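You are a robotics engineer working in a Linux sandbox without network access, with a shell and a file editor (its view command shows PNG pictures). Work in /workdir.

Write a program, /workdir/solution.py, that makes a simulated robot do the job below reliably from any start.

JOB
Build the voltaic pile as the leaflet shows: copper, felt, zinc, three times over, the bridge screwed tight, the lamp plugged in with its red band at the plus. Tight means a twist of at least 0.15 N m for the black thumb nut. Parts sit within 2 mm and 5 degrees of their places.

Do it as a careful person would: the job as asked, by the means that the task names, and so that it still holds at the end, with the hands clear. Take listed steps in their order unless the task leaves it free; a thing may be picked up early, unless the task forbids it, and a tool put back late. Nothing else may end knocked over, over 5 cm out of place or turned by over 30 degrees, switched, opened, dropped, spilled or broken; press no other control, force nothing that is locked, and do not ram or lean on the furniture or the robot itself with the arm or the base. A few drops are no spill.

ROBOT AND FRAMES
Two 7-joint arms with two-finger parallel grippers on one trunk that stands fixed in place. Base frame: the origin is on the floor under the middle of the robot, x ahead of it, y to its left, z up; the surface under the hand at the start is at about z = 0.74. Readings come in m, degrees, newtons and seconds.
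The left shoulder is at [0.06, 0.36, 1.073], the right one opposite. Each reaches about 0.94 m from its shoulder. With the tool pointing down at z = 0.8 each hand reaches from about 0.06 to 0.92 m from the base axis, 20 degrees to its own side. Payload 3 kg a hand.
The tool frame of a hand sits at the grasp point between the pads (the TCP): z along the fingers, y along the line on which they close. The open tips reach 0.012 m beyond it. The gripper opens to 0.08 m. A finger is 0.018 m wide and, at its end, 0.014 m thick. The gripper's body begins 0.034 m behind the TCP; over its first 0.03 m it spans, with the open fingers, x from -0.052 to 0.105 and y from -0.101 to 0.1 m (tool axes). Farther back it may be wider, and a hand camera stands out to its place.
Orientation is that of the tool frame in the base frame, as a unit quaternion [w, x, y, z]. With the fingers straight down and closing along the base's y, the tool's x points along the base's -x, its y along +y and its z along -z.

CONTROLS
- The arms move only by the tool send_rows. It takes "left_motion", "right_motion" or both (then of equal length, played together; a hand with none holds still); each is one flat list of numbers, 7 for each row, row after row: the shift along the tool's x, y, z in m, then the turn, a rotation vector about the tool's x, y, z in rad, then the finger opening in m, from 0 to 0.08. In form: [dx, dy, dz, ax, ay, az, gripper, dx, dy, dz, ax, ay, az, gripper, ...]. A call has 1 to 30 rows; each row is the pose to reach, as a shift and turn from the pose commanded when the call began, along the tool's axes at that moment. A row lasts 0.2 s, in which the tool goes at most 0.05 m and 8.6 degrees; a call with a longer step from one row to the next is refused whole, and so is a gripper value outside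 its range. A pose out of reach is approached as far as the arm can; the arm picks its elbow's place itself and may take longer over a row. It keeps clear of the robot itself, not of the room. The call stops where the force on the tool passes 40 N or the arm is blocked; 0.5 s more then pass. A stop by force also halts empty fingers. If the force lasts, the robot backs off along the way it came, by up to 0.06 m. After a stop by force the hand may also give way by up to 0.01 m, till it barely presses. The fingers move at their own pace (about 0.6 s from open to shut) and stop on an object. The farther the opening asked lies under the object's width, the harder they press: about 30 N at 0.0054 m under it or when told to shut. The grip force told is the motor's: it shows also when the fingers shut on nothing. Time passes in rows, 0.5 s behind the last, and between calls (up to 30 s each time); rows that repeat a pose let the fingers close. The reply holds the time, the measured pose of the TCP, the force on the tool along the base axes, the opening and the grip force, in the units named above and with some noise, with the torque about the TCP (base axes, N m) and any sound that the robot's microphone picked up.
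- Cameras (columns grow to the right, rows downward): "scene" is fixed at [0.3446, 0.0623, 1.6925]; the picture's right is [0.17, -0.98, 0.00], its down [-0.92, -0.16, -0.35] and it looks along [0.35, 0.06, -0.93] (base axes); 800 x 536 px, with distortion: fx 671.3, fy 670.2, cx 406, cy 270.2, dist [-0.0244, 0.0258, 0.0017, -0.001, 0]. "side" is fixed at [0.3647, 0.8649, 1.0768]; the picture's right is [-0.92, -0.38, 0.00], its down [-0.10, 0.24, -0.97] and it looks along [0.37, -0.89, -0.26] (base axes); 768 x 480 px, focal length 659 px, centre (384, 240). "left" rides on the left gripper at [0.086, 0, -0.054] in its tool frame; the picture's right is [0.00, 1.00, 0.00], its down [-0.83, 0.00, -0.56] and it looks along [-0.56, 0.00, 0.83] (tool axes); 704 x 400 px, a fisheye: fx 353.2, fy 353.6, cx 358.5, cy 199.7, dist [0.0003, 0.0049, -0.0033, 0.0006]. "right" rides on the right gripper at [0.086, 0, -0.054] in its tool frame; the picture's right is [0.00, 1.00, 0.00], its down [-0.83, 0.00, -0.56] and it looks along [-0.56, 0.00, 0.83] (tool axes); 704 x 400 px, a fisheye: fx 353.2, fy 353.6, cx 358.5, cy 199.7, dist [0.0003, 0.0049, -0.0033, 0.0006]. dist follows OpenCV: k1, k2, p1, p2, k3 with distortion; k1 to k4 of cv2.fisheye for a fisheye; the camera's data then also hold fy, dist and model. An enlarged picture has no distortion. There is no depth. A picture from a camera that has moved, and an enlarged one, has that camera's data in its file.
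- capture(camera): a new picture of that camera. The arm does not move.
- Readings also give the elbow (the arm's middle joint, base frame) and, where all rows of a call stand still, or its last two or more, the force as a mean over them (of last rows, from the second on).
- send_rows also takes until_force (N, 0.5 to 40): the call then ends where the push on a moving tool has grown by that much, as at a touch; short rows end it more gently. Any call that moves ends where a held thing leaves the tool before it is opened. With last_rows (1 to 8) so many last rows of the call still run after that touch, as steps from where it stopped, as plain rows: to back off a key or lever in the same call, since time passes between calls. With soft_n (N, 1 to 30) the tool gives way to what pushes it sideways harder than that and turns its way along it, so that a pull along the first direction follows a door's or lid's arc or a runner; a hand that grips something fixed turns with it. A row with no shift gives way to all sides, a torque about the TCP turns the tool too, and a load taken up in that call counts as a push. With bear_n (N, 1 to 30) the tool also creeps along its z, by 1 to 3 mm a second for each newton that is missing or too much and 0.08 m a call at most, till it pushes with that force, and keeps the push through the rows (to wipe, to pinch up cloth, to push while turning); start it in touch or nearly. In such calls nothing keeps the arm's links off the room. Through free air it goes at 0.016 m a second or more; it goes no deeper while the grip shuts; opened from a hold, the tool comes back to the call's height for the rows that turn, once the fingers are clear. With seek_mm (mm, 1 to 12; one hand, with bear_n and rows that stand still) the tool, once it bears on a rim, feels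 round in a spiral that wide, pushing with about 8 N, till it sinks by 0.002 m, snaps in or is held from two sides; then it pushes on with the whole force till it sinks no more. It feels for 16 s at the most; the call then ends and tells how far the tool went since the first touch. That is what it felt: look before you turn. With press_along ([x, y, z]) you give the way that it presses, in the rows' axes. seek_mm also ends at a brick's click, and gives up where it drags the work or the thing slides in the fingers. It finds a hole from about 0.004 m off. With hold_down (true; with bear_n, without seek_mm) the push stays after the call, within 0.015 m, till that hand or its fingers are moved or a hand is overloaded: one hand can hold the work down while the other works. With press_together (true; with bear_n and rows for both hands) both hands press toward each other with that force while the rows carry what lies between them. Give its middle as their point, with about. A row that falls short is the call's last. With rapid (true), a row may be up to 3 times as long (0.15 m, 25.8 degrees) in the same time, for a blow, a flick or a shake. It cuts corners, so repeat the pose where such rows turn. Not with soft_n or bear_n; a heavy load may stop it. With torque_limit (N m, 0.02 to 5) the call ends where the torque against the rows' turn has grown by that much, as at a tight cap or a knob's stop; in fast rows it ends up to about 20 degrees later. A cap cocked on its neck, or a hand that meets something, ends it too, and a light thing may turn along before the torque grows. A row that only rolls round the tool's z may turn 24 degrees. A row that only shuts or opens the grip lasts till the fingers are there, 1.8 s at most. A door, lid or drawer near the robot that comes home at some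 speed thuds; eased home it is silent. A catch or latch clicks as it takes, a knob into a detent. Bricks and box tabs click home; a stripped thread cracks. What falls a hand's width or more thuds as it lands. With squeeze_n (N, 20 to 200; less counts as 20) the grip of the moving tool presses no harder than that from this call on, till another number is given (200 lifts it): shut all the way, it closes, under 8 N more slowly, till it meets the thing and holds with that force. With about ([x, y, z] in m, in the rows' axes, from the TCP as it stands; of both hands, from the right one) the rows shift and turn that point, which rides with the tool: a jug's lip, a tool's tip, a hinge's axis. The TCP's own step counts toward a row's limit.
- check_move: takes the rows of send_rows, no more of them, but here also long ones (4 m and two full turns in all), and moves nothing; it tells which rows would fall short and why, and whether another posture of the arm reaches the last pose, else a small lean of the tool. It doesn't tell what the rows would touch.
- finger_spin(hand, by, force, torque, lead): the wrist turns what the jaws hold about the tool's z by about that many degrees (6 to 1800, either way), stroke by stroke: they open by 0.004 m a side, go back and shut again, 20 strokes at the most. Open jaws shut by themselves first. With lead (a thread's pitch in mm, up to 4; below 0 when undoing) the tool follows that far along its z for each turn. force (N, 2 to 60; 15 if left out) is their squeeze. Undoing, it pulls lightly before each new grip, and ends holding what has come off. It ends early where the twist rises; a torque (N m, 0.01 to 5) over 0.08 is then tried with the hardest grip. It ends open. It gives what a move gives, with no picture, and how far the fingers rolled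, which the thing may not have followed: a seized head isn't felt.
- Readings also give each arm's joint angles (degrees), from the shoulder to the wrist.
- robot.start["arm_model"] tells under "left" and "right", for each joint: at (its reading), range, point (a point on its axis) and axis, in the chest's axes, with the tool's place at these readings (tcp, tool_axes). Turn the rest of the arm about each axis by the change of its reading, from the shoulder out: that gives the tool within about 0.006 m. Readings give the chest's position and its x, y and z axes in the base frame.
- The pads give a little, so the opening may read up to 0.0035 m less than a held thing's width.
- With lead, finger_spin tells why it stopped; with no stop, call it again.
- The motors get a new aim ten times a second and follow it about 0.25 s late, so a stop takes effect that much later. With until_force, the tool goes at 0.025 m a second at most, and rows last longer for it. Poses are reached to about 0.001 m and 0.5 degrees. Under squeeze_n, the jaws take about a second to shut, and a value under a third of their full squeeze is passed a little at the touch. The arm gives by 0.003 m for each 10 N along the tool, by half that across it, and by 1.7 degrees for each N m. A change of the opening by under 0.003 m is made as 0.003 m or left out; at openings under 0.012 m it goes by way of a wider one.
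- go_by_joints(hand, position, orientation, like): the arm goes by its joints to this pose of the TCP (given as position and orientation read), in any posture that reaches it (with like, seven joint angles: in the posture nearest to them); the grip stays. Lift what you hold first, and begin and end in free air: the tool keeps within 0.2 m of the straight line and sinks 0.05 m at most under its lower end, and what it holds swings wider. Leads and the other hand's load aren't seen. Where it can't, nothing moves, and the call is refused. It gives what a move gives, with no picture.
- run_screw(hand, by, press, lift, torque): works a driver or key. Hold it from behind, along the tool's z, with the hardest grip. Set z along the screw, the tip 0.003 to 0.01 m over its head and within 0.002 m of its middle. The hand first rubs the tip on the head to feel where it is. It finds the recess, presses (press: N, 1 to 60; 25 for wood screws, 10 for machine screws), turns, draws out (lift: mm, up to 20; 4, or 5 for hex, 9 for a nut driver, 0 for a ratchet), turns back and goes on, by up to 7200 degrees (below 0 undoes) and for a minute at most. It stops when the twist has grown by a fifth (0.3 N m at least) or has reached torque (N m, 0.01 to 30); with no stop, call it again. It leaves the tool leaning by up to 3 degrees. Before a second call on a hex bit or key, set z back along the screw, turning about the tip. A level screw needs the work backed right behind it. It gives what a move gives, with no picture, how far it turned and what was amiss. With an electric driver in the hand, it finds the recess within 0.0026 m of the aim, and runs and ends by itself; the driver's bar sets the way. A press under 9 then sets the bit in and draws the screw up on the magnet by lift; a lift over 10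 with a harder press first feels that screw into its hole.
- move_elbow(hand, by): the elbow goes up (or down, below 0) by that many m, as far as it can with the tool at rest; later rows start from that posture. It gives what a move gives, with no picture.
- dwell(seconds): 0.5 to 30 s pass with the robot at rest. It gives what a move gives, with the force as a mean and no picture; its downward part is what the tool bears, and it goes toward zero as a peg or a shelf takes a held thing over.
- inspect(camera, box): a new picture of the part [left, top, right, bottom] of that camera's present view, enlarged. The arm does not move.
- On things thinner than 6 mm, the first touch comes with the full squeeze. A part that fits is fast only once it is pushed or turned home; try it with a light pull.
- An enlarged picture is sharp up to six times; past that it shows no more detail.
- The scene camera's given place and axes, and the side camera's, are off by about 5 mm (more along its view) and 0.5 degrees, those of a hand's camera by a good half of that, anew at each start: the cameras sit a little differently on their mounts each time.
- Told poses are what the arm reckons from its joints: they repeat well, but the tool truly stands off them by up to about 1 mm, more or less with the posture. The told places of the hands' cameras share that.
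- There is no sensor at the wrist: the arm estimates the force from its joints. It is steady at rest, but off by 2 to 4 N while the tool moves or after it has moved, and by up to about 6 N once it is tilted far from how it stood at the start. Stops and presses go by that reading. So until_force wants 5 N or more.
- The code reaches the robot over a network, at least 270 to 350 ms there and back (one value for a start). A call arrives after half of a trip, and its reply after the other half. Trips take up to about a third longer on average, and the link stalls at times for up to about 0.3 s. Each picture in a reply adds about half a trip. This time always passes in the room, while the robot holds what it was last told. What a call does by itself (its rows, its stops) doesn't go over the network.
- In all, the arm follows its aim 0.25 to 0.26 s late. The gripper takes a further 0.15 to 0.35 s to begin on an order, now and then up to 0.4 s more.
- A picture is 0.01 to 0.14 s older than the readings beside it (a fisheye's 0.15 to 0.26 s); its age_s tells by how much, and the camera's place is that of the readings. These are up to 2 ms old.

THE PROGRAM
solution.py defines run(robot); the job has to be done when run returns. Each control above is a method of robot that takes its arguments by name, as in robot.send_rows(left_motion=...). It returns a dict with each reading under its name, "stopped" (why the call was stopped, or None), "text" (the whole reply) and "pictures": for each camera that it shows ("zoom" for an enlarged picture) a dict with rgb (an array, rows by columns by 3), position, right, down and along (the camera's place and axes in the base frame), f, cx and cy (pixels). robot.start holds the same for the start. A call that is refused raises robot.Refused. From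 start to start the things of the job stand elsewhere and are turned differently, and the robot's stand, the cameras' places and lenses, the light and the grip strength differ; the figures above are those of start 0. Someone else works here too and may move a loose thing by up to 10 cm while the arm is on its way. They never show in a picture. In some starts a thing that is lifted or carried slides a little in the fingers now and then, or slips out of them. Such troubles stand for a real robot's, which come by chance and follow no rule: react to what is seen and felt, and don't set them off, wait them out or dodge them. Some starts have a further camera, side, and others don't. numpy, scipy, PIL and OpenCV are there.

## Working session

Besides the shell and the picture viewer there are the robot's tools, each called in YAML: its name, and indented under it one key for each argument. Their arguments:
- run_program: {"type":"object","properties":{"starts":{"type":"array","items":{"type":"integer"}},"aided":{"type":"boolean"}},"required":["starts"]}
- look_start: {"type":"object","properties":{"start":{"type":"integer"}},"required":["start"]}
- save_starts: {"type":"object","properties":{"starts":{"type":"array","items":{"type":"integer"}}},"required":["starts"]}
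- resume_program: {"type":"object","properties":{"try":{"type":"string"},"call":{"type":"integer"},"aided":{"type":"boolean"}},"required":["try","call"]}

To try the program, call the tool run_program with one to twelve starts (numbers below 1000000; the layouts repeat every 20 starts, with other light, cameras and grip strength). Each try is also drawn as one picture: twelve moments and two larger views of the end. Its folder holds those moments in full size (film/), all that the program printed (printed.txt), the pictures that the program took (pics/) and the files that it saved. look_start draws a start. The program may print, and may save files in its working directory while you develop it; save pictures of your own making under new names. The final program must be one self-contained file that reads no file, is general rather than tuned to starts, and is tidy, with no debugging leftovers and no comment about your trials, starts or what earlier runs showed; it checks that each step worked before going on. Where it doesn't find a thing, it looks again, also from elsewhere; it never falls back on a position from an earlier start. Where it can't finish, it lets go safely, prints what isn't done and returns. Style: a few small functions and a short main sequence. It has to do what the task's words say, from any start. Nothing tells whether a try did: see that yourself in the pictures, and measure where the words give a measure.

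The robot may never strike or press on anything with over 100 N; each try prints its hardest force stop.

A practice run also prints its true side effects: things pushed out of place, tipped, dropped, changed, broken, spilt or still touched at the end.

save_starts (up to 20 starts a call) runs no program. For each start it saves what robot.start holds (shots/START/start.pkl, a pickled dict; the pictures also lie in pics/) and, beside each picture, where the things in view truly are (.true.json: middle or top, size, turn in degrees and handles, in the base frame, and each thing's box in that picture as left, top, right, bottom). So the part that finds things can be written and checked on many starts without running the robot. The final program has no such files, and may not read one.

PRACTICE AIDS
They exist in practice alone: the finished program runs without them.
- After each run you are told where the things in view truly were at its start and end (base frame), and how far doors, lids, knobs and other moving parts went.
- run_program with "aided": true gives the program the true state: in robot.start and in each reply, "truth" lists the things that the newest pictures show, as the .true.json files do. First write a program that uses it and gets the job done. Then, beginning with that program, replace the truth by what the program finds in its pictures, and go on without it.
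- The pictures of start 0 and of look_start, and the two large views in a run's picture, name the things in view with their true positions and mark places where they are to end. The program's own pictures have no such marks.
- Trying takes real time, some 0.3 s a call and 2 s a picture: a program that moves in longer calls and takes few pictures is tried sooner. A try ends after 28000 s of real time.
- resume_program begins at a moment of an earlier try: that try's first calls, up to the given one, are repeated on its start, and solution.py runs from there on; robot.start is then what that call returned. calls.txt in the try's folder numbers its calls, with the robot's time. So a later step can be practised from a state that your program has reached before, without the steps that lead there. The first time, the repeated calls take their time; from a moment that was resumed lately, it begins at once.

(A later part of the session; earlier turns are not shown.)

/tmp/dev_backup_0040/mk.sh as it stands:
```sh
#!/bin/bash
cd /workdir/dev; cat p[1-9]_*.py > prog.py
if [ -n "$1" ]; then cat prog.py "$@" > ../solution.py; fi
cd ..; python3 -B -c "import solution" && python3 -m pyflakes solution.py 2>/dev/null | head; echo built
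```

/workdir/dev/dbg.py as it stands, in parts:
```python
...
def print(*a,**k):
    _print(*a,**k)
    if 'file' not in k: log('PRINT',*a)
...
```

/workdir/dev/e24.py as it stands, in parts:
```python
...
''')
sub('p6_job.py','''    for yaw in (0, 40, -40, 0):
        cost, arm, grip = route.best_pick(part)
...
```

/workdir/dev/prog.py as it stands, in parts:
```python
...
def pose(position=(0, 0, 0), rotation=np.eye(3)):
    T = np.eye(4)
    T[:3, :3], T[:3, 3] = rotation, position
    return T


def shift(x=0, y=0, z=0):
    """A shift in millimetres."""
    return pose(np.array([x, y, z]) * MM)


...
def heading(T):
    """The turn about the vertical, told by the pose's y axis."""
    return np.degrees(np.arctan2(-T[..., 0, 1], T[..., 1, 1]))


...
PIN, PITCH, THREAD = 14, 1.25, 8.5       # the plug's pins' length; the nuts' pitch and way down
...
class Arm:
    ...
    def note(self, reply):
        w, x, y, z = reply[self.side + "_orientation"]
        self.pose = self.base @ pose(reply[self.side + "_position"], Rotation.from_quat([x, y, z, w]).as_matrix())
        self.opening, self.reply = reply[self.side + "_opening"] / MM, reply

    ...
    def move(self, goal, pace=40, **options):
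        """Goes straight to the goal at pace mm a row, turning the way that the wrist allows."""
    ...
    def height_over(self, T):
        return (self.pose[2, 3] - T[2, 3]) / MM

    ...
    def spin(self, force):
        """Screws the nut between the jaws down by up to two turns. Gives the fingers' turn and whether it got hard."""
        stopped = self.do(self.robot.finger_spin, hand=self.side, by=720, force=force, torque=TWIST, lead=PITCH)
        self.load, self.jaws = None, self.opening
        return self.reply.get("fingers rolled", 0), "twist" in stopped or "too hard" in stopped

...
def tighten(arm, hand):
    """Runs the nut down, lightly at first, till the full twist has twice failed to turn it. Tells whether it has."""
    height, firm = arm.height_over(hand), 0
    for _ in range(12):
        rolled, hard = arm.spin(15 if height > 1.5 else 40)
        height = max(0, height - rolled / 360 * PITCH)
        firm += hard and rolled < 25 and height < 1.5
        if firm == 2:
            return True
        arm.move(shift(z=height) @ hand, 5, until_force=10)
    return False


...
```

run_program:
  starts: [1230,1231,1232,1233,1234,1235,1236,1237,1238,1239]

```text
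start 1230: the program ran to its end; ended at 1440 s after 438 calls; force stops 0; side effects: none; picture: runs/067_start1230/film.png
truly, at the start (base frame, m): pile stand middle [0.688, 0.154, 0.78], turned 138.0 degrees; copper disc middle [0.813, 0.442, 0.759], turned -96.0 degrees; felt disc middle [0.67, 0.458, 0.76], turned -96.0 degrees; zinc disc middle [0.663, -0.022, 0.759], turned -90.0 degrees; copper disc middle [0.661, 0.382, 0.759], turned -96.0 degrees; felt disc middle [0.807, -0.022, 0.76], turned -90.0 degrees; zinc disc middle [0.733, 0.375, 0.759], turned -96.0 degrees; copper disc middle [0.735, -0.022, 0.759], turned -90.0 degrees; felt disc middle [0.805, 0.367, 0.76], turned -96.0 degrees; zinc disc middle [0.741, 0.45, 0.759], turned -96.0 degrees; brass bridge middle [0.785, -0.09, 0.759], turned 0.0 degrees; black thumb nut middle [0.772, -0.151, 0.755], turned 29.0 degrees; black thumb nut middle [0.831, -0.139, 0.755], turned 109.0 degrees; lamp plug middle [0.612, -0.097, 0.755], turned 180.0 degrees; disc board middle [0.737, 0.412, 0.75], turned -96.0 degrees
truly, at the end (base frame, m): pile stand middle [0.688, 0.153, 0.78], turned 138.0 degrees; copper disc middle [0.734, 0.112, 0.767], turned -128.0 degrees; felt disc middle [0.734, 0.112, 0.785], turned -127.0 degrees; zinc disc middle [0.733, 0.113, 0.777], turned -85.0 degrees; copper disc middle [0.734, 0.112, 0.78], turned -124.0 degrees; felt disc middle [0.734, 0.112, 0.799], turned -73.0 degrees; zinc disc middle [0.734, 0.112, 0.79], turned -122.0 degrees; copper disc middle [0.734, 0.112, 0.794], turned -91.0 degrees; felt disc middle [0.734, 0.112, 0.772], turned -126.0 degrees; zinc disc middle [0.733, 0.112, 0.804], turned -138.0 degrees; brass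 bridge middle [0.707, 0.137, 0.809], turned 138.0 degrees; black thumb nut middle [0.734, 0.112, 0.817], turned 83.0 degrees; black thumb nut middle [0.679, 0.161, 0.818], turned -101.0 degrees; lamp plug middle [0.63, 0.206, 0.771], turned 138.0 degrees; disc board middle [0.737, 0.412, 0.75], turned -96.0 degrees
The pile is built.

start 1231: the program ran to its end; ended at 1183 s after 359 calls; force stops 1, the hardest at 40 N; side effects: none; picture: runs/067_start1231/film.png
truly, at the start (base frame, m): pile stand middle [0.647, -0.002, 0.78], turned -169.0 degrees; copper disc middle [0.711, 0.305, 0.759], turned -91.0 degrees; felt disc middle [0.567, 0.308, 0.76], turned -91.0 degrees; zinc disc middle [0.563, -0.172, 0.759], turned -90.0 degrees; copper disc middle [0.566, 0.232, 0.759], turned -91.0 degrees; felt disc middle [0.707, -0.172, 0.76], turned -90.0 degrees; zinc disc middle [0.638, 0.231, 0.759], turned -91.0 degrees; copper disc middle [0.635, -0.172, 0.759], turned -90.0 degrees; felt disc middle [0.71, 0.229, 0.76], turned -91.0 degrees; zinc disc middle [0.639, 0.307, 0.759], turned -91.0 degrees; brass bridge middle [0.685, -0.24, 0.759], turned 0.0 degrees; black thumb nut middle [0.7, -0.294, 0.755], turned -90.0 degrees; black thumb nut middle [0.625, -0.294, 0.755], turned -90.0 degrees; lamp plug middle [0.488, -0.224, 0.75], turned 20.0 degrees; fittings board middle [0.635, -0.225, 0.753], turned -90.0 degrees; disc board middle [0.638, 0.269, 0.75], turned -91.0 degrees
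truly, at the end (base frame, m): pile stand middle [0.646, -0.002, 0.78], turned -169.0 degrees; copper disc middle [0.706, 0.01, 0.795], turned -133.0 degrees; felt disc middle [0.707, 0.011, 0.772], turned -113.0 degrees; zinc disc middle [0.706, 0.01, 0.777], turned -75.0 degrees; copper disc middle [0.706, 0.01, 0.781], turned -113.0 degrees; felt disc middle [0.707, 0.011, 0.8], turned -59.0 degrees; zinc disc middle [0.706, 0.01, 0.791], turned -109.0 degrees; copper disc middle [0.706, 0.011, 0.767], turned -85.0 degrees; felt disc middle [0.707, 0.01, 0.786], turned -128.0 degrees; zinc disc middle [0.707, 0.011, 0.804], turned -121.0 degrees; brass bridge middle [0.671, 0.003, 0.809], turned 12.0 degrees; black thumb nut middle [0.634, -0.004, 0.818], turned 69.0 degrees; black thumb nut middle [0.707, 0.01, 0.818], turned 4.0 degrees; lamp plug middle [0.57, -0.017, 0.771], turned -169.0 degrees; orange t-shirt middle [0.589, 0.597, 0.771], its own corners (two of the hem, then the upper outer ends) [[0.621, 0.608, 0.749], [0.595, 0.615, 0.741], [0.531, 0.683, 0.741], [0.616, 0.497, 0.742]], the middle of its top edge [0.545, 0.58, 0.742], 21% lying open; fittings board middle [0.635, -0.225, 0.753], turned -90.0 degrees
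The pile is built.

start 1232: the program ran to its end; ended at 1168 s after 347 calls; force stops 0; side effects: none; picture: runs/067_start1232/film.png
truly, at the start (base frame, m): pile stand middle [0.648, 0.018, 0.78], turned -164.0 degrees; copper disc middle [0.799, 0.294, 0.759], turned -82.0 degrees; felt disc middle [0.656, 0.274, 0.76], turned -82.0 degrees; zinc disc middle [0.663, -0.171, 0.759], turned -91.0 degrees; copper disc middle [0.667, 0.199, 0.759], turned -82.0 degrees; felt disc middle [0.807, -0.172, 0.76], turned -90.0 degrees; zinc disc middle [0.738, 0.209, 0.759], turned -82.0 degrees; copper disc middle [0.735, -0.172, 0.759], turned -90.0 degrees; felt disc middle [0.809, 0.218, 0.76], turned -82.0 degrees; zinc disc middle [0.728, 0.284, 0.759], turned -82.0 degrees; brass bridge middle [0.785, -0.24, 0.759], turned 0.0 degrees; black thumb nut middle [0.832, -0.29, 0.755], turned -121.0 degrees; black thumb nut middle [0.756, -0.295, 0.755], turned 116.0 degrees; lamp plug middle [0.642, -0.205, 0.758], turned 58.0 degrees; fittings board middle [0.735, -0.225, 0.753], turned -90.0 degrees; disc board middle [0.733, 0.246, 0.75], turned -82.0 degrees
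truly, at the end (base frame, m): pile stand middle [0.646, 0.018, 0.78], turned -164.0 degrees; copper disc middle [0.706, 0.035, 0.767], turned -108.0 degrees; felt disc middle [0.706, 0.035, 0.772], turned -108.0 degrees; zinc disc middle [0.706, 0.035, 0.777], turned -75.0 degrees; copper disc middle [0.706, 0.035, 0.795], turned -103.0 degrees; felt disc middle [0.706, 0.035, 0.786], turned -62.0 degrees; zinc disc middle [0.706, 0.035, 0.804], turned -102.0 degrees; copper disc middle [0.707, 0.035, 0.781], turned -69.0 degrees; felt disc middle [0.706, 0.035, 0.8], turned -113.0 degrees; zinc disc middle [0.706, 0.034, 0.791], turned -108.0 degrees; brass bridge middle [0.67, 0.025, 0.809], turned 16.0 degrees; black thumb nut middle [0.635, 0.015, 0.818], turned 68.0 degrees; black thumb nut middle [0.706, 0.035, 0.818], turned -152.0 degrees; lamp plug middle [0.571, -0.003, 0.771], turned -164.0 degrees; orange t-shirt middle [0.689, 0.597, 0.771], its own corners (two of the hem, then the upper outer ends) [[0.721, 0.608, 0.749], [0.695, 0.615, 0.741], [0.631, 0.683, 0.741], [0.716, 0.497, 0.742]], the middle of its top edge [0.645, 0.58, 0.742], 21% lying open
The pile is built.

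start 1233: the program ran to its end; ended at 1591 s after 404 calls; force stops 0; side effects: none; picture: runs/067_start1233/film.png
truly, at the start (base frame, m): pile stand middle [0.594, 0.029, 0.78], turned -156.0 degrees; copper disc middle [0.747, 0.318, 0.759], turned -83.0 degrees; felt disc middle [0.604, 0.299, 0.76], turned -83.0 degrees; zinc disc middle [0.623, -0.171, 0.759], turned -88.0 degrees; copper disc middle [0.614, 0.224, 0.759], turned -83.0 degrees; felt disc middle [0.767, -0.166, 0.76], turned -88.0 degrees; zinc disc middle [0.685, 0.233, 0.759], turned -83.0 degrees; copper disc middle [0.695, -0.168, 0.759], turned -88.0 degrees; felt disc middle [0.757, 0.242, 0.76], turned -83.0 degrees; zinc disc middle [0.675, 0.308, 0.759], turned -83.0 degrees; brass bridge middle [0.747, -0.235, 0.759], turned 2.0 degrees; black thumb nut middle [0.764, -0.288, 0.755], turned -88.0 degrees; black thumb nut middle [0.689, -0.291, 0.755], turned -88.0 degrees; lamp plug middle [0.54, -0.282, 0.75], turned -86.0 degrees; fittings board middle [0.697, -0.221, 0.753], turned -88.0 degrees; disc board middle [0.68, 0.271, 0.75], turned -83.0 degrees
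truly, at the end (base frame, m): pile stand middle [0.593, 0.031, 0.78], turned -161.0 degrees; copper disc middle [0.651, 0.051, 0.78], turned -102.0 degrees; felt disc middle [0.651, 0.05, 0.785], turned -102.0 degrees; zinc disc middle [0.651, 0.05, 0.79], turned -68.0 degrees; copper disc middle [0.651, 0.05, 0.794], turned -91.0 degrees; felt disc middle [0.651, 0.051, 0.799], turned -62.0 degrees; zinc disc middle [0.651, 0.05, 0.777], turned -96.0 degrees; copper disc middle [0.651, 0.051, 0.767], turned -78.0 degrees; felt disc middle [0.651, 0.05, 0.772], turned -100.0 degrees; zinc disc middle [0.651, 0.05, 0.804], turned -108.0 degrees; brass bridge middle [0.617, 0.039, 0.809], turned 18.0 degrees; black thumb nut middle [0.651, 0.051, 0.817], turned -68.0 degrees; black thumb nut middle [0.581, 0.027, 0.818], turned 62.0 degrees; lamp plug middle [0.519, 0.006, 0.771], turned -161.0 degrees; orange t-shirt middle [0.639, 0.597, 0.771], its own corners (two of the hem, then the upper outer ends) [[0.671, 0.608, 0.749], [0.645, 0.615, 0.741], [0.581, 0.683, 0.741], [0.666, 0.497, 0.742]], the middle of its top edge [0.595, 0.58, 0.742], 21% lying open; disc board middle [0.68, 0.271, 0.75], turned -83.0 degrees
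The pile is built.

start 1234: the program ran to its end; ended at 1284 s after 381 calls; force stops 0; side effects: none; picture: runs/067_start1234/film.png
truly, at the start (base frame, m): pile stand middle [0.606, 0.146, 0.78], turned -179.0 degrees; copper disc middle [0.714, 0.355, 0.759], turned -91.0 degrees; felt disc middle [0.57, 0.357, 0.76], turned -91.0 degrees; zinc disc middle [0.563, -0.122, 0.759], turned -90.0 degrees; copper disc middle [0.569, 0.281, 0.759], turned -91.0 degrees; felt disc middle [0.707, -0.122, 0.76], turned -90.0 degrees; zinc disc middle [0.641, 0.28, 0.759], turned -91.0 degrees; copper disc middle [0.635, -0.122, 0.759], turned -90.0 degrees; felt disc middle [0.713, 0.279, 0.76], turned -91.0 degrees; zinc disc middle [0.642, 0.356, 0.759], turned -91.0 degrees; brass bridge middle [0.685, -0.19, 0.759], turned 0.0 degrees; black thumb nut middle [0.7, -0.244, 0.755], turned -90.0 degrees; black thumb nut middle [0.625, -0.244, 0.755], turned -90.0 degrees; lamp plug middle [0.474, -0.21, 0.75], turned 39.0 degrees; fittings board middle [0.635, -0.175, 0.753], turned -90.0 degrees; disc board middle [0.642, 0.318, 0.75], turned -91.0 degrees
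truly, at the end (base frame, m): pile stand middle [0.605, 0.145, 0.78], turned -179.0 degrees; copper disc middle [0.667, 0.146, 0.767], turned -110.0 degrees; felt disc middle [0.667, 0.146, 0.772], turned -107.0 degrees; zinc disc middle [0.667, 0.146, 0.791], turned -60.0 degrees; copper disc middle [0.667, 0.146, 0.795], turned -89.0 degrees; felt disc middle [0.667, 0.146, 0.8], turned -70.0 degrees; zinc disc middle [0.667, 0.145, 0.777], turned -98.0 degrees; copper disc middle [0.667, 0.146, 0.781], turned -59.0 degrees; felt disc middle [0.667, 0.146, 0.786], turned -115.0 degrees; zinc disc middle [0.667, 0.146, 0.804], turned -101.0 degrees; brass bridge middle [0.63, 0.145, 0.809], turned 1.0 degrees; black thumb nut middle [0.667, 0.146, 0.818], turned 13.0 degrees; black thumb nut middle [0.593, 0.145, 0.818], turned 86.0 degrees; lamp plug middle [0.527, 0.144, 0.771], turned -179.0 degrees; orange t-shirt middle [0.589, 0.647, 0.771], its own corners (two of the hem, then the upper outer ends) [[0.621, 0.658, 0.749], [0.595, 0.665, 0.741], [0.531, 0.733, 0.741], [0.616, 0.547, 0.742]], the middle of its top edge [0.545, 0.63, 0.742], 21% lying open; disc board middle [0.642, 0.318, 0.75], turned -91.0 degrees
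The pile is built.

start 1235: the program ran to its end; ended at 1261 s after 376 calls; force stops 0; side effects: none; picture: runs/067_start1235/film.png
truly, at the start (base frame, m): pile stand middle [0.626, 0.027, 0.78], turned -172.0 degrees; copper disc middle [0.749, 0.298, 0.759], turned -90.0 degrees; felt disc middle [0.605, 0.298, 0.76], turned -90.0 degrees; zinc disc middle [0.621, -0.173, 0.759], turned -87.0 degrees; copper disc middle [0.604, 0.222, 0.759], turned -90.0 degrees; felt disc middle [0.765, -0.167, 0.76], turned -87.0 degrees; zinc disc middle [0.676, 0.222, 0.759], turned -90.0 degrees; copper disc middle [0.693, -0.17, 0.759], turned -87.0 degrees; felt disc middle [0.748, 0.222, 0.76], turned -90.0 degrees; zinc disc middle [0.677, 0.298, 0.759], turned -90.0 degrees; brass bridge middle [0.746, -0.236, 0.759], turned 3.0 degrees; black thumb nut middle [0.783, -0.297, 0.755], turned 83.0 degrees; black thumb nut middle [0.688, -0.293, 0.755], turned -87.0 degrees; lamp plug middle [0.52, -0.151, 0.75], turned 146.0 degrees; disc board middle [0.676, 0.26, 0.75], turned -90.0 degrees; fittings board middle [0.695, -0.223, 0.753], turned -87.0 degrees
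truly, at the end (base frame, m): pile stand middle [0.625, 0.028, 0.78], turned -172.0 degrees; copper disc middle [0.686, 0.036, 0.795], turned -103.0 degrees; felt disc middle [0.686, 0.036, 0.8], turned -102.0 degrees; zinc disc middle [0.686, 0.036, 0.791], turned -65.0 degrees; copper disc middle [0.686, 0.036, 0.767], turned -94.0 degrees; felt disc middle [0.686, 0.036, 0.772], turned -64.0 degrees; zinc disc middle [0.686, 0.036, 0.777], turned -103.0 degrees; copper disc middle [0.686, 0.036, 0.781], turned -71.0 degrees; felt disc middle [0.686, 0.036, 0.786], turned -106.0 degrees; zinc disc middle [0.686, 0.036, 0.804], turned -102.0 degrees; brass bridge middle [0.649, 0.031, 0.809], turned 7.0 degrees; black thumb nut middle [0.613, 0.026, 0.818], turned -96.0 degrees; black thumb nut middle [0.686, 0.036, 0.818], turned 19.0 degrees; lamp plug middle [0.548, 0.018, 0.771], turned -172.0 degrees; orange t-shirt middle [0.639, 0.597, 0.771], its own corners (two of the hem, then the upper outer ends) [[0.671, 0.608, 0.749], [0.645, 0.615, 0.741], [0.581, 0.683, 0.741], [0.666, 0.497, 0.742]], the middle of its top edge [0.595, 0.58, 0.742], 21% lying open; disc board middle [0.676, 0.26, 0.75], turned -90.0 degrees
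The pile is built.

start 1236: the program ran to its end; ended at 1201 s after 356 calls; force stops 0; side effects: none; picture: runs/067_start1236/film.png
truly, at the start (base frame, m): pile stand middle [0.567, 0.051, 0.78], turned -169.0 degrees; copper disc middle [0.709, 0.348, 0.759], turned -87.0 degrees; felt disc middle [0.566, 0.34, 0.76], turned -87.0 degrees; zinc disc middle [0.563, -0.122, 0.759], turned -90.0 degrees; copper disc middle [0.57, 0.264, 0.759], turned -87.0 degrees; felt disc middle [0.707, -0.122, 0.76], turned -90.0 degrees; zinc disc middle [0.642, 0.268, 0.759], turned -87.0 degrees; copper disc middle [0.635, -0.122, 0.759], turned -90.0 degrees; felt disc middle [0.714, 0.272, 0.76], turned -87.0 degrees; zinc disc middle [0.638, 0.344, 0.759], turned -87.0 degrees; brass bridge middle [0.685, -0.19, 0.759], turned 0.0 degrees; black thumb nut middle [0.61, -0.252, 0.755], turned 47.0 degrees; black thumb nut middle [0.604, -0.203, 0.755], turned -45.0 degrees; lamp plug middle [0.504, -0.221, 0.754], turned 149.0 degrees; fittings board middle [0.635, -0.175, 0.753], turned -90.0 degrees; disc board middle [0.64, 0.306, 0.75], turned -87.0 degrees
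truly, at the end (base frame, m): pile stand middle [0.567, 0.051, 0.78], turned -169.0 degrees; copper disc middle [0.627, 0.063, 0.78], turned -117.0 degrees; felt disc middle [0.627, 0.063, 0.772], turned -123.0 degrees; zinc disc middle [0.627, 0.063, 0.79], turned -79.0 degrees; copper disc middle [0.627, 0.062, 0.794], turned -115.0 degrees; felt disc middle [0.627, 0.063, 0.799], turned -51.0 degrees; zinc disc middle [0.628, 0.063, 0.804], turned -105.0 degrees; copper disc middle [0.627, 0.063, 0.767], turned -73.0 degrees; felt disc middle [0.628, 0.063, 0.785], turned -128.0 degrees; zinc disc middle [0.627, 0.063, 0.777], turned -117.0 degrees; brass bridge middle [0.591, 0.056, 0.809], turned 11.0 degrees; black thumb nut middle [0.627, 0.063, 0.817], turned 60.0 degrees; black thumb nut middle [0.555, 0.049, 0.818], turned -171.0 degrees; lamp plug middle [0.49, 0.036, 0.771], turned -169.0 degrees; orange t-shirt middle [0.589, 0.647, 0.771], its own corners (two of the hem, then the upper outer ends) [[0.621, 0.658, 0.749], [0.595, 0.665, 0.741], [0.531, 0.733, 0.741], [0.616, 0.547, 0.742]], the middle of its top edge [0.545, 0.63, 0.742], 21% lying open; disc board middle [0.64, 0.306, 0.75], turned -87.0 degrees
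The pile is built.

start 1237: the program ran to its end; ended at 1232 s after 384 calls; force stops 0; side effects: none; picture: runs/067_start1237/film.png
truly, at the start (base frame, m): pile stand middle [0.552, 0.097, 0.78], turned 161.0 degrees; copper disc middle [0.718, 0.335, 0.759], turned -92.0 degrees; felt disc middle [0.574, 0.341, 0.76], turned -92.0 degrees; zinc disc middle [0.575, -0.125, 0.759], turned -91.0 degrees; copper disc middle [0.571, 0.265, 0.759], turned -92.0 degrees; felt disc middle [0.719, -0.128, 0.76], turned -91.0 degrees; zinc disc middle [0.643, 0.262, 0.759], turned -92.0 degrees; copper disc middle [0.647, -0.127, 0.759], turned -91.0 degrees; felt disc middle [0.715, 0.259, 0.76], turned -92.0 degrees; zinc disc middle [0.646, 0.338, 0.759], turned -92.0 degrees; brass bridge middle [0.696, -0.196, 0.759], turned -1.0 degrees; black thumb nut middle [0.693, -0.244, 0.755], turned 46.0 degrees; black thumb nut middle [0.635, -0.249, 0.755], turned -91.0 degrees; lamp plug middle [0.52, -0.238, 0.755], turned 179.0 degrees; disc board middle [0.645, 0.3, 0.75], turned -92.0 degrees; fittings board middle [0.646, -0.18, 0.753], turned -91.0 degrees
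truly, at the end (base frame, m): pile stand middle [0.552, 0.096, 0.78], turned 161.0 degrees; copper disc middle [0.61, 0.076, 0.781], turned -126.0 degrees; felt disc middle [0.61, 0.076, 0.772], turned -117.0 degrees; zinc disc middle [0.61, 0.076, 0.777], turned -76.0 degrees; copper disc middle [0.61, 0.076, 0.795], turned -119.0 degrees; felt disc middle [0.61, 0.076, 0.8], turned -41.0 degrees; zinc disc middle [0.61, 0.076, 0.791], turned -115.0 degrees; copper disc middle [0.61, 0.077, 0.767], turned -68.0 degrees; felt disc middle [0.61, 0.076, 0.786], turned -124.0 degrees; zinc disc middle [0.61, 0.076, 0.804], turned -120.0 degrees; brass bridge middle [0.576, 0.089, 0.809], turned 161.0 degrees; black thumb nut middle [0.54, 0.1, 0.818], turned -159.0 degrees; black thumb nut middle [0.61, 0.076, 0.818], turned 9.0 degrees; lamp plug middle [0.478, 0.122, 0.771], turned 161.0 degrees; orange t-shirt middle [0.589, 0.647, 0.771], its own corners (two of the hem, then the upper outer ends) [[0.621, 0.658, 0.749], [0.595, 0.665, 0.741], [0.531, 0.733, 0.741], [0.616, 0.547, 0.742]], the middle of its top edge [0.545, 0.63, 0.742], 21% lying open; disc board middle [0.645, 0.3, 0.75], turned -92.0 degrees
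The pile is built.

start 1238: the program ran to its end; ended at 1206 s after 363 calls; force stops 1, the hardest at 40 N; side effects: none; picture: runs/067_start1238/film.png
truly, at the start (base frame, m): pile stand middle [0.649, -0.012, 0.78], turned 6.0 degrees; copper disc middle [0.745, 0.292, 0.759], turned -88.0 degrees; felt disc middle [0.602, 0.287, 0.76], turned -88.0 degrees; zinc disc middle [0.612, -0.179, 0.759], turned -85.0 degrees; copper disc middle [0.604, 0.212, 0.759], turned -88.0 degrees; felt disc middle [0.755, -0.167, 0.76], turned -85.0 degrees; zinc disc middle [0.676, 0.214, 0.759], turned -88.0 degrees; copper disc middle [0.684, -0.173, 0.759], turned -85.0 degrees; felt disc middle [0.748, 0.216, 0.76], turned -88.0 degrees; zinc disc middle [0.674, 0.29, 0.759], turned -88.0 degrees; brass bridge middle [0.739, -0.237, 0.759], turned 5.0 degrees; black thumb nut middle [0.728, -0.3, 0.755], turned -165.0 degrees; black thumb nut middle [0.684, -0.295, 0.755], turned -85.0 degrees; lamp plug middle [0.534, -0.213, 0.75], turned 91.0 degrees; disc board middle [0.675, 0.252, 0.75], turned -88.0 degrees; fittings board middle [0.688, -0.226, 0.753], turned -85.0 degrees
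truly, at the end (base frame, m): pile stand middle [0.648, -0.012, 0.78], turned 6.0 degrees; copper disc middle [0.587, -0.019, 0.767], turned -120.0 degrees; felt disc middle [0.587, -0.019, 0.772], turned -121.0 degrees; zinc disc middle [0.586, -0.019, 0.791], turned -71.0 degrees; copper disc middle [0.586, -0.019, 0.795], turned -107.0 degrees; felt disc middle [0.587, -0.019, 0.8], turned -58.0 degrees; zinc disc middle [0.586, -0.019, 0.777], turned -112.0 degrees; copper disc middle [0.587, -0.019, 0.781], turned -66.0 degrees; felt disc middle [0.587, -0.019, 0.786], turned -120.0 degrees; zinc disc middle [0.586, -0.019, 0.804], turned -126.0 degrees; brass bridge middle [0.623, -0.015, 0.809], turned 6.0 degrees; black thumb nut middle [0.587, -0.019, 0.818], turned -48.0 degrees; black thumb nut middle [0.66, -0.011, 0.818], turned 78.0 degrees; lamp plug middle [0.726, -0.004, 0.771], turned 6.0 degrees; orange t-shirt middle [0.639, 0.597, 0.771], its own corners (two of the hem, then the upper outer ends) [[0.671, 0.608, 0.749], [0.645, 0.615, 0.741], [0.581, 0.683, 0.741], [0.666, 0.497, 0.742]], the middle of its top edge [0.595, 0.58, 0.742], 21% lying open; fittings board middle [0.688, -0.226, 0.753], turned -85.0 degrees
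The pile is built.

start 1239: the program ran to its end; ended at 1427 s after 420 calls; force stops 0; side effects: none; picture: runs/067_start1239/film.png
truly, at the start (base frame, m): pile stand middle [0.64, 0.113, 0.78], turned 5.0 degrees; copper disc middle [0.715, 0.36, 0.759], turned -97.0 degrees; felt disc middle [0.572, 0.378, 0.76], turned -97.0 degrees; zinc disc middle [0.544, -0.129, 0.759], turned -86.0 degrees; copper disc middle [0.562, 0.303, 0.759], turned -97.0 degrees; felt disc middle [0.688, -0.118, 0.76], turned -86.0 degrees; zinc disc middle [0.634, 0.294, 0.759], turned -97.0 degrees; copper disc middle [0.616, -0.124, 0.759], turned -86.0 degrees; felt disc middle [0.705, 0.285, 0.76], turned -97.0 degrees; zinc disc middle [0.643, 0.369, 0.759], turned -97.0 degrees; brass bridge middle [0.671, -0.188, 0.759], turned 4.0 degrees; black thumb nut middle [0.667, -0.25, 0.755], turned 79.0 degrees; black thumb nut middle [0.616, -0.246, 0.755], turned -86.0 degrees; lamp plug middle [0.504, -0.221, 0.756], turned -176.0 degrees; fittings board middle [0.62, -0.176, 0.753], turned -86.0 degrees; disc board middle [0.638, 0.332, 0.75], turned -97.0 degrees
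truly, at the end (base frame, m): pile stand middle [0.638, 0.113, 0.78], turned 5.0 degrees; copper disc middle [0.577, 0.107, 0.794], turned -128.0 degrees; felt disc middle [0.577, 0.107, 0.785], turned -126.0 degrees; zinc disc middle [0.576, 0.108, 0.79], turned -64.0 degrees; copper disc middle [0.576, 0.108, 0.767], turned -116.0 degrees; felt disc middle [0.576, 0.107, 0.799], turned -66.0 degrees; zinc disc middle [0.576, 0.107, 0.804], turned -111.0 degrees; copper disc middle [0.577, 0.107, 0.781], turned -66.0 degrees; felt disc middle [0.577, 0.107, 0.772], turned -117.0 degrees; zinc disc middle [0.576, 0.107, 0.777], turned -123.0 degrees; brass bridge middle [0.612, 0.11, 0.809], turned 5.0 degrees; black thumb nut middle [0.65, 0.114, 0.818], turned -92.0 degrees; black thumb nut middle [0.576, 0.107, 0.817], turned -77.0 degrees; lamp plug middle [0.715, 0.12, 0.771], turned 5.0 degrees; orange t-shirt middle [0.589, 0.647, 0.771], its own corners (two of the hem, then the upper outer ends) [[0.621, 0.658, 0.749], [0.595, 0.665, 0.741], [0.531, 0.733, 0.741], [0.616, 0.547, 0.742]], the middle of its top edge [0.545, 0.63, 0.742], 21% lying open; disc board middle [0.638, 0.332, 0.75], turned -97.0 degrees
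Step 13: the hand met something on its way to the plug.
Step 13: the hand met something on its way to the plug.
The pile is built.
```

```bash
cd /workdir; grep -n finger_spin runs/067_start1233/calls.txt | tr '\n' ';'; echo; for d in runs/06[2367]_*; do echo -n "$(basename $d):$(grep -c finger_spin $d/calls.txt) "; done; echo; sed -n 270,404p runs/067_start1233/calls.txt | tr '\n' ';'; echo; cat runs/06[2367]_*/printed.txt | sed 's/Step [0-9]*: //' | sort | uniq -c
```

```text
280:280 715.6 s finger_spin;282:282 769.2 s finger_spin;284:284 822.0 s finger_spin;286:286 875.5 s finger_spin;288:288 905.8 s finger_spin;290:290 920.3 s finger_spin;292:292 935.0 s finger_spin;309:309 1015.1 s finger_spin;312:312 1064.6 s finger_spin;315:315 1132.8 s finger_spin;317:317 1150.5 s finger_spin;319:319 1189.5 s finger_spin;321:321 1220.7 s finger_spin;323:323 1235.2 s finger_spin;325:325 1301.3 s finger_spin;327:327 1341.6 s finger_spin;329:329 1398.7 s finger_spin;331:331 1414.4 s finger_spin;
062_start200:10 062_start201:15 062_start202:10 062_start203:12 062_start204:10 062_start205:10 062_start206:10 062_start207:10 062_start208:10 062_start209:11 063_start210:11 063_start211:10 063_start212:10 063_start213:12 063_start214:10 063_start215:10 063_start216:10 063_start217:10 063_start218:10 063_start219:11 066_start1220:12 066_start1221:10 066_start1222:10 066_start1223:10 066_start1224:10 066_start1225:11 066_start1226:12 066_start1227:13 066_start1228:10 066_start1229:10 067_start1230:13 067_start1231:10 067_start1232:10 067_start1233:18 067_start1234:10 067_start1235:11 067_start1236:10 067_start1237:10 067_start1238:11 067_start1239:12 
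270 645.1 s send_rows;271 646.9 s send_rows;272 649.6 s send_rows;273 652.4 s send_rows;274 656.7 s send_rows;275 657.1 s inspect;276 657.8 s inspect;277 660.8 s send_rows;278 663.0 s send_rows;279 664.8 s send_rows;280 715.6 s finger_spin;281 717.5 s send_rows;282 769.2 s finger_spin;283 771.1 s send_rows;284 822.0 s finger_spin;285 826.5 s send_rows;286 875.5 s finger_spin;287 877.4 s send_rows;288 905.8 s finger_spin;289 907.7 s send_rows;290 920.3 s finger_spin;291 922.4 s send_rows;292 935.0 s finger_spin;293 937.1 s send_rows;294 937.5 s inspect;295 941.7 s send_rows;296 943.6 s send_rows;297 944.0 s inspect;298 951.2 s send_rows;299 954.0 s send_rows;300 955.8 s send_rows;301 958.5 s send_rows;302 961.4 s send_rows;303 965.6 s send_rows;304 965.9 s inspect;305 966.5 s inspect;306 969.5 s send_rows;307 971.7 s send_rows;308 973.5 s send_rows;309 1015.1 s finger_spin;310 1019.6 s send_rows;311 1022.4 s send_rows;312 1064.6 s finger_spin;313 1069.1 s send_rows;314 1071.8 s send_rows;315 1132.8 s finger_spin;316 1135.5 s send_rows;317 1150.5 s finger_spin;318 1153.2 s send_rows;319 1189.5 s finger_spin;320 1191.5 s send_rows;321 1220.7 s finger_spin;322 1222.5 s send_rows;323 1235.2 s finger_spin;324 1237.3 s send_rows;325 1301.3 s finger_spin;326 1303.4 s send_rows;327 1341.6 s finger_spin;328 1343.8 s send_rows;329 1398.7 s finger_spin;330 1401.6 s send_rows;331 1414.4 s finger_spin;332 1416.5 s send_rows;333 1416.8 s inspect;334 1418.7 s move_elbow;335 1421.7 s send_rows;336 1423.7 s send_rows;337 1424.1 s inspect;338 1433.0 s send_rows;339 1435.7 s send_rows;340 1437.4 s send_rows;341 1440.1 s send_rows;342 1442.7 s send_rows;343 1448.0 s send_rows;344 1450.2 s send_rows;345 1450.5 s inspect;346 1452.9 s send_rows;347 1457.4 s send_rows;348 1459.1 s send_rows;349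 1461.7 s send_rows;350 1466.3 s send_rows;351 1468.3 s send_rows;352 1470.5 s send_rows;353 1472.5 s send_rows;354 1474.4 s send_rows;355 1474.9 s inspect;356 1483.1 s send_rows;357 1486.0 s send_rows;358 1488.2 s send_rows;359 1490.9 s send_rows;360 1493.7 s send_rows;361 1495.8 s send_rows;362 1497.9 s send_rows;363 1499.3 s move_elbow;364 1501.5 s send_rows;365 1503.6 s send_rows;366 1504.0 s inspect;367 1504.6 s inspect;368 1507.6 s send_rows;369 1509.7 s send_rows;370 1512.4 s send_rows;371 1514.1 s send_rows;372 1516.4 s send_rows;373 1518.0 s move_elbow;374 1520.1 s send_rows;375 1522.2 s send_rows;376 1524.3 s send_rows;377 1526.0 s move_elbow;378 1529.3 s send_rows;379 1531.2 s send_rows;380 1531.6 s inspect;381 1541.5 s send_rows;382 1544.4 s send_rows;383 1546.0 s send_rows;384 1548.7 s send_rows;385 1551.2 s send_rows;386 1555.8 s send_rows;387 1557.9 s send_rows;388 1558.2 s inspect;389 1558.8 s inspect;390 1561.4 s send_rows;391 1563.3 s send_rows;392 1565.4 s send_rows;393 1565.8 s inspect;394 1566.4 s inspect;395 1569.2 s send_rows;396 1571.4 s send_rows;397 1573.9 s send_rows;398 1577.2 s send_rows;399 1579.7 s send_rows;400 1581.8 s send_rows;401 1582.2 s inspect;402 1584.3 s send_rows;403 1588.8 s send_rows;404 1591.3 s send_rows;
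     40 The pile is built.
      1 the bridge is no longer where it was.
      2 the fingers didn't close well on the nut.
      3 the hand met something on its way to the plug.
      9 the part slipped out of the fingers.
      2 the plug is no longer where it was.
```

View /workdir/runs/067_start1233/film.png

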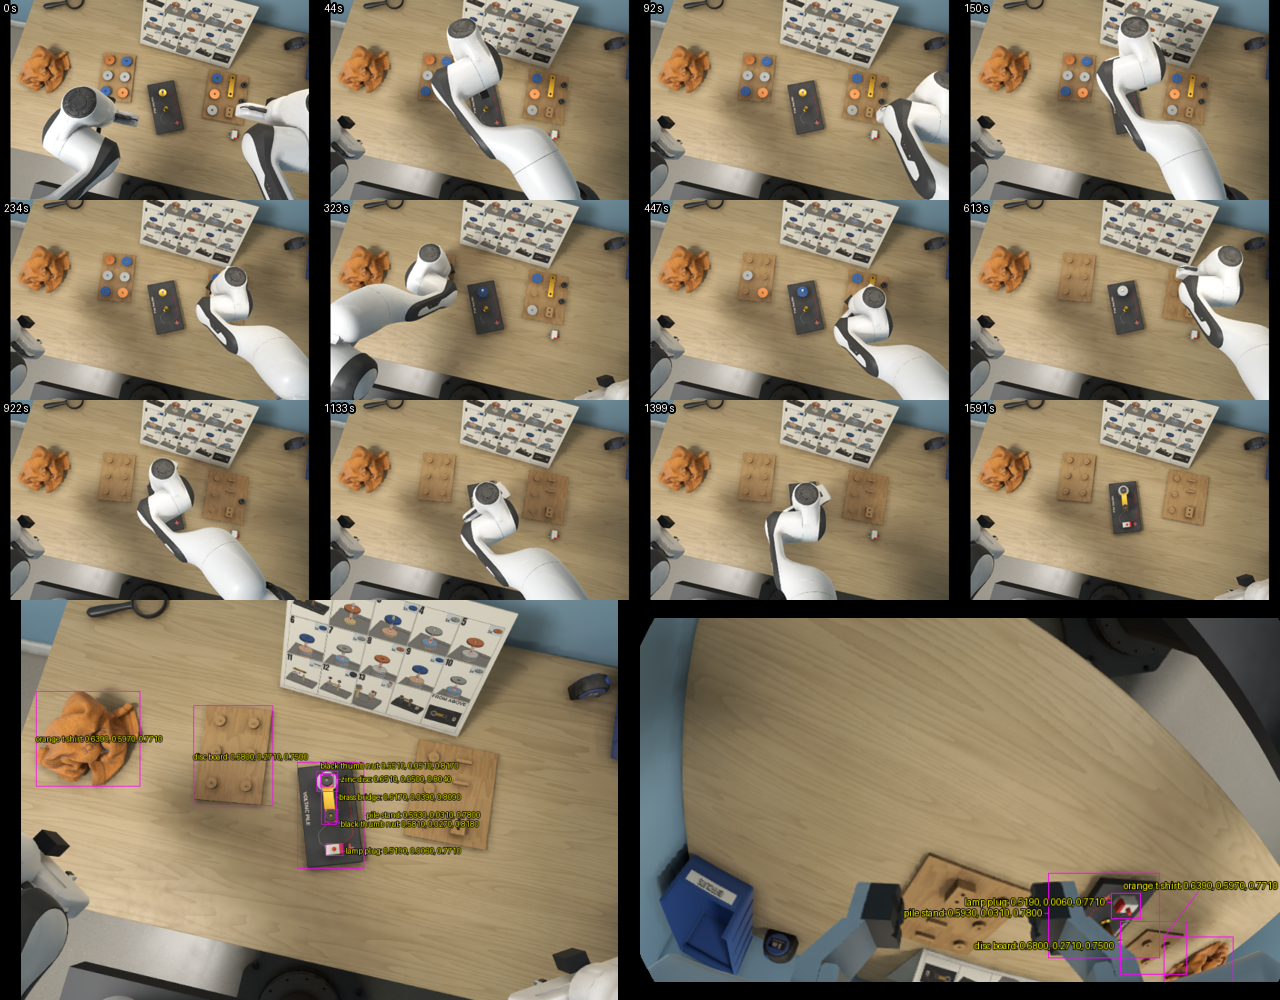

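```bash
cd /workdir; cat dev/prog.py > solution.py; cat >> solution.py <<'E'


def run(robot):
    arm = Arm.__new__(Arm); arm.robot, arm.side, arm.sign = robot, "right", -1
    arm.shoulder = np.array([0.06, -0.36, 1.073]); arm.base = np.eye(4); arm.load = None; arm.jaws = 38
    arm.note(robot.start); arm.jaws = arm.opening
    print(robot.start["text"][:700])
    start = arm.pose
    for i in range(9):
        rolled, hard = arm.spin(15 if i == 0 else 40)
        r = arm.reply
        print(i, r["clock"], rolled, hard, r["stopped"], r.get("heard"), (arm.pose[:3, 3] * 1000).round(1), round(heading(arm.pose)), r["right_ft_torque"], r["right_opening"])
        if i < 2: print(r["text"][-700:])
        arm.move(shift(z=-2) @ start, 5, until_force=10)
E
python3 -B -c "import solution"
```

```text
(no output)
```

resume_program:
  try: "067_start1233"
  call: 314

```text
start 1233: the program ran to its end; ended at 1330 s after 18 calls; force stops 0; side effects: none; picture: runs/068_start1233/film.png
truly, at the start (base frame, m): pile stand middle [0.594, 0.029, 0.78], turned -156.0 degrees; copper disc middle [0.747, 0.318, 0.759], turned -83.0 degrees; felt disc middle [0.604, 0.299, 0.76], turned -83.0 degrees; zinc disc middle [0.623, -0.171, 0.759], turned -88.0 degrees; copper disc middle [0.614, 0.224, 0.759], turned -83.0 degrees; felt disc middle [0.767, -0.166, 0.76], turned -88.0 degrees; zinc disc middle [0.685, 0.233, 0.759], turned -83.0 degrees; copper disc middle [0.695, -0.168, 0.759], turned -88.0 degrees; felt disc middle [0.757, 0.242, 0.76], turned -83.0 degrees; zinc disc middle [0.675, 0.308, 0.759], turned -83.0 degrees; brass bridge middle [0.747, -0.235, 0.759], turned 2.0 degrees; black thumb nut middle [0.764, -0.288, 0.755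], turned -88.0 degrees; black thumb nut middle [0.689, -0.291, 0.755], turned -88.0 degrees; lamp plug middle [0.54, -0.282, 0.75], turned -86.0 degrees; fittings board middle [0.697, -0.221, 0.753], turned -88.0 degrees; disc board middle [0.68, 0.271, 0.75], turned -83.0 degrees
truly, at the end (base frame, m): pile stand middle [0.593, 0.029, 0.78], turned -158.0 degrees; copper disc middle [0.649, 0.053, 0.78], turned -98.0 degrees; felt disc middle [0.649, 0.053, 0.785], turned -99.0 degrees; zinc disc middle [0.65, 0.052, 0.79], turned -64.0 degrees; copper disc middle [0.65, 0.052, 0.794], turned -87.0 degrees; felt disc middle [0.65, 0.053, 0.799], turned -58.0 degrees; zinc disc middle [0.649, 0.052, 0.777], turned -93.0 degrees; copper disc middle [0.649, 0.053, 0.767], turned -74.0 degrees; felt disc middle [0.649, 0.052, 0.772], turned -97.0 degrees; zinc disc middle [0.65, 0.052, 0.804], turned -105.0 degrees; brass bridge middle [0.616, 0.039, 0.809], turned 21.0 degrees; black thumb nut middle [0.65, 0.053, 0.817], turned -65.0 degrees; black thumb nut middle [0.581, 0.025, 0.818], turned 77.0 degrees; lamp plug middle [0.54, -0.282, 0.75], turned -86.0 degrees; disc board middle [0.68, 0.271, 0.75], turned -83.0 degrees; fittings board middle [0.697, -0.221, 0.753], turned -88.0 degrees
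se to the torque asked for None [581.6  24.3 824.2] 50 [0.07, -0.21, -0.16] 0.0389
0.02]
left_opening: 0.0528
left_grasp_force: 0.2
left_joint angles: [-2.9, -35.1, -11.8, 162.4, -8.6, 52.5, -37.6]
left_elbow: [-0.056, 0.371, 1.378]
right_position: [0.5816, 0.0243, 0.8242]
right_orientation: [-0.003, -0.419, 0.908, -0.001]
right_ft_force: [-1.4, -0.3, -0.4]
right_mean force: [-1.38, -0.37, -0.38]
right_ft_torque: [0.07, -0.21, -0.16]
right_opening: 0.0389
right_grasp_force: 0.0
right_joint angles: [28.6, 37.0, 8.3, 104.1, -7.9, 39.9, -8.3]
right_elbow: [0.2778, -0.227, 1.2761]
chest position: [0.0001, -0.0001, 1.0728]
chest axes: [[1.0, 0.0, 0.0], [0.0, 1.0, 0.0], [0.0, 0.0, 1.0]]
fingers rolled: 628.0
strokes: 8
stopped: the twist at the wrist rose to the torque asked for
1 1176.8 364.0 True the twist at the wrist rose to the torque asked for None [580.3  23.3 824.3] 80 [0.11, -0.11, -0.14] 0.0386
11]
left_opening: 0.0528
left_grasp_force: 0.1
left_joint angles: [-2.9, -35.1, -11.8, 162.4, -8.6, 52.5, -37.6]
left_elbow: [-0.056, 0.371, 1.378]
right_position: [0.5803, 0.0233, 0.8243]
right_orientation: [-0.006, -0.644, 0.765, -0.004]
right_ft_force: [-0.7, -0.1, 0.5]
right_mean force: [-0.86, -0.08, 0.42]
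right_ft_torque: [0.11, -0.11, -0.14]
right_opening: 0.0386
right_grasp_force: 0.0
right_joint angles: [24.0, 37.4, 13.3, 104.1, -13.0, 40.6, -35.4]
right_elbow: [0.2859, -0.2379, 1.2749]
chest position: [0.0001, -0.0001, 1.0728]
chest axes: [[1.0, 0.0, 0.0], [0.0, 1.0, 0.0], [0.0, 0.0, 1.0]]
fingers rolled: 364.0
strokes: 5
stopped: the twist at the wrist rose to the torque asked for
2 1221.5 245.0 True the twist at the wrist rose to the torque asked for None [580.2  24.4 824.3] -172 [0.12, 0.05, -0.04] 0.0386
3 1238.6 2.0 True the twist at the wrist rose to the torque asked for None [580.3  23.9 824. ] 77 [-0.02, -0.19, -0.09] 0.0389
4 1253.2 1.0 True the twist at the wrist rose to the torque asked for None [581.4  23.7 823.7] 77 [0.22, -0.11, 0.0] 0.0389
5 1267.8 1.0 True the twist at the wrist rose to the torque asked for None [581.6  23.3 823.7] 76 [-0.01, -0.02, -0.07] 0.0386
6 1298.0 184.0 True the twist at the wrist rose to the torque asked for None [581.4  23.6 824.8] 75 [0.15, -0.04, -0.1] 0.0389
7 1313.1 2.0 True the twist at the wrist rose to the torque asked for None [581.6  23.6 824.1] 74 [0.15, -0.26, -0.15] 0.0389
8 1328.0 11.0 True the twist at the wrist rose to the torque asked for None [581.3  23.7 824.3] 72 [0.15, -0.04, -0.05] 0.0386
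```

```bash
cd /workdir/dev; python3 - <<'E'
p='p6_job.py'
s=open(p).read()
old='''    """Runs the nut down, lightly at first, till the full twist has twice failed to turn it. Tells whether it has."""
    height, firm = arm.height_over(hand), 0
    for _ in range(12):
        rolled, hard = arm.spin(15 if height > 1.5 else 40)
        height = max(0, height - rolled / 360 * PITCH)
        firm += hard and rolled < 25 and height < 1.5
        if firm == 2:
            return True
'''
new='''    """Runs the nut down, lightly at first, till it has borne the full twist repeatedly. Tells whether it has."""
    height, proof = arm.height_over(hand), 0
    for _ in range(12):
        rolled, hard = arm.spin(15 if height > 1.5 else 40)
        height = max(0, height - rolled / 360 * PITCH)
        if hard and height < 1.5:
            proof += 3 if rolled < 25 else 1     # a longer roll may be the nut's or the slipping fingers'
        if proof >= 6:
            return True
'''
assert old in s
open(p,'w').write(s.replace(old,new))
E
./mk.sh; cp prog.py ../solution.py; python3 lint.py; awk 'length>120{print FILENAME": "FNR": "length}' ../solution.py; md5sum ../solution.py; cp prog.py cand_1050.py; diff final_0930.py ../solution.py
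```

```text
built
unused globals ['run']
Mishap unused methods []
Model unused methods []
View unused methods []
Arm unused methods []
Part unused methods []
Relief unused methods []
Bench unused methods []
Route unused methods []
unused locals screw_on {'step'}
unused locals plug_in {'step', 'bench'}
unused attrs set()
longest [(22, 'plug_model'), (24, 'grips'), (24, 'seek_edges'), (27, 'calibrate'), (28, 'pick_up')]
f54acd894cb5e377192bffe85343e357  ../solution.py
1311,1312c1311,1312
<     """Runs the nut down, lightly at first, till the full twist has twice failed to turn it. Tells whether it has."""
<     height, firm = arm.height_over(hand), 0
---
>     """Runs the nut down, lightly at first, till it has borne the full twist repeatedly. Tells whether it has."""
>     height, proof = arm.height_over(hand), 0
1316,1317c1316,1318
<         firm += hard and rolled < 25 and height < 1.5
<         if firm == 2:
---
>         if hard and height < 1.5:
>             proof += 3 if rolled < 25 else 1     # a longer roll may be the nut's or the slipping fingers'
>         if proof >= 6:
```

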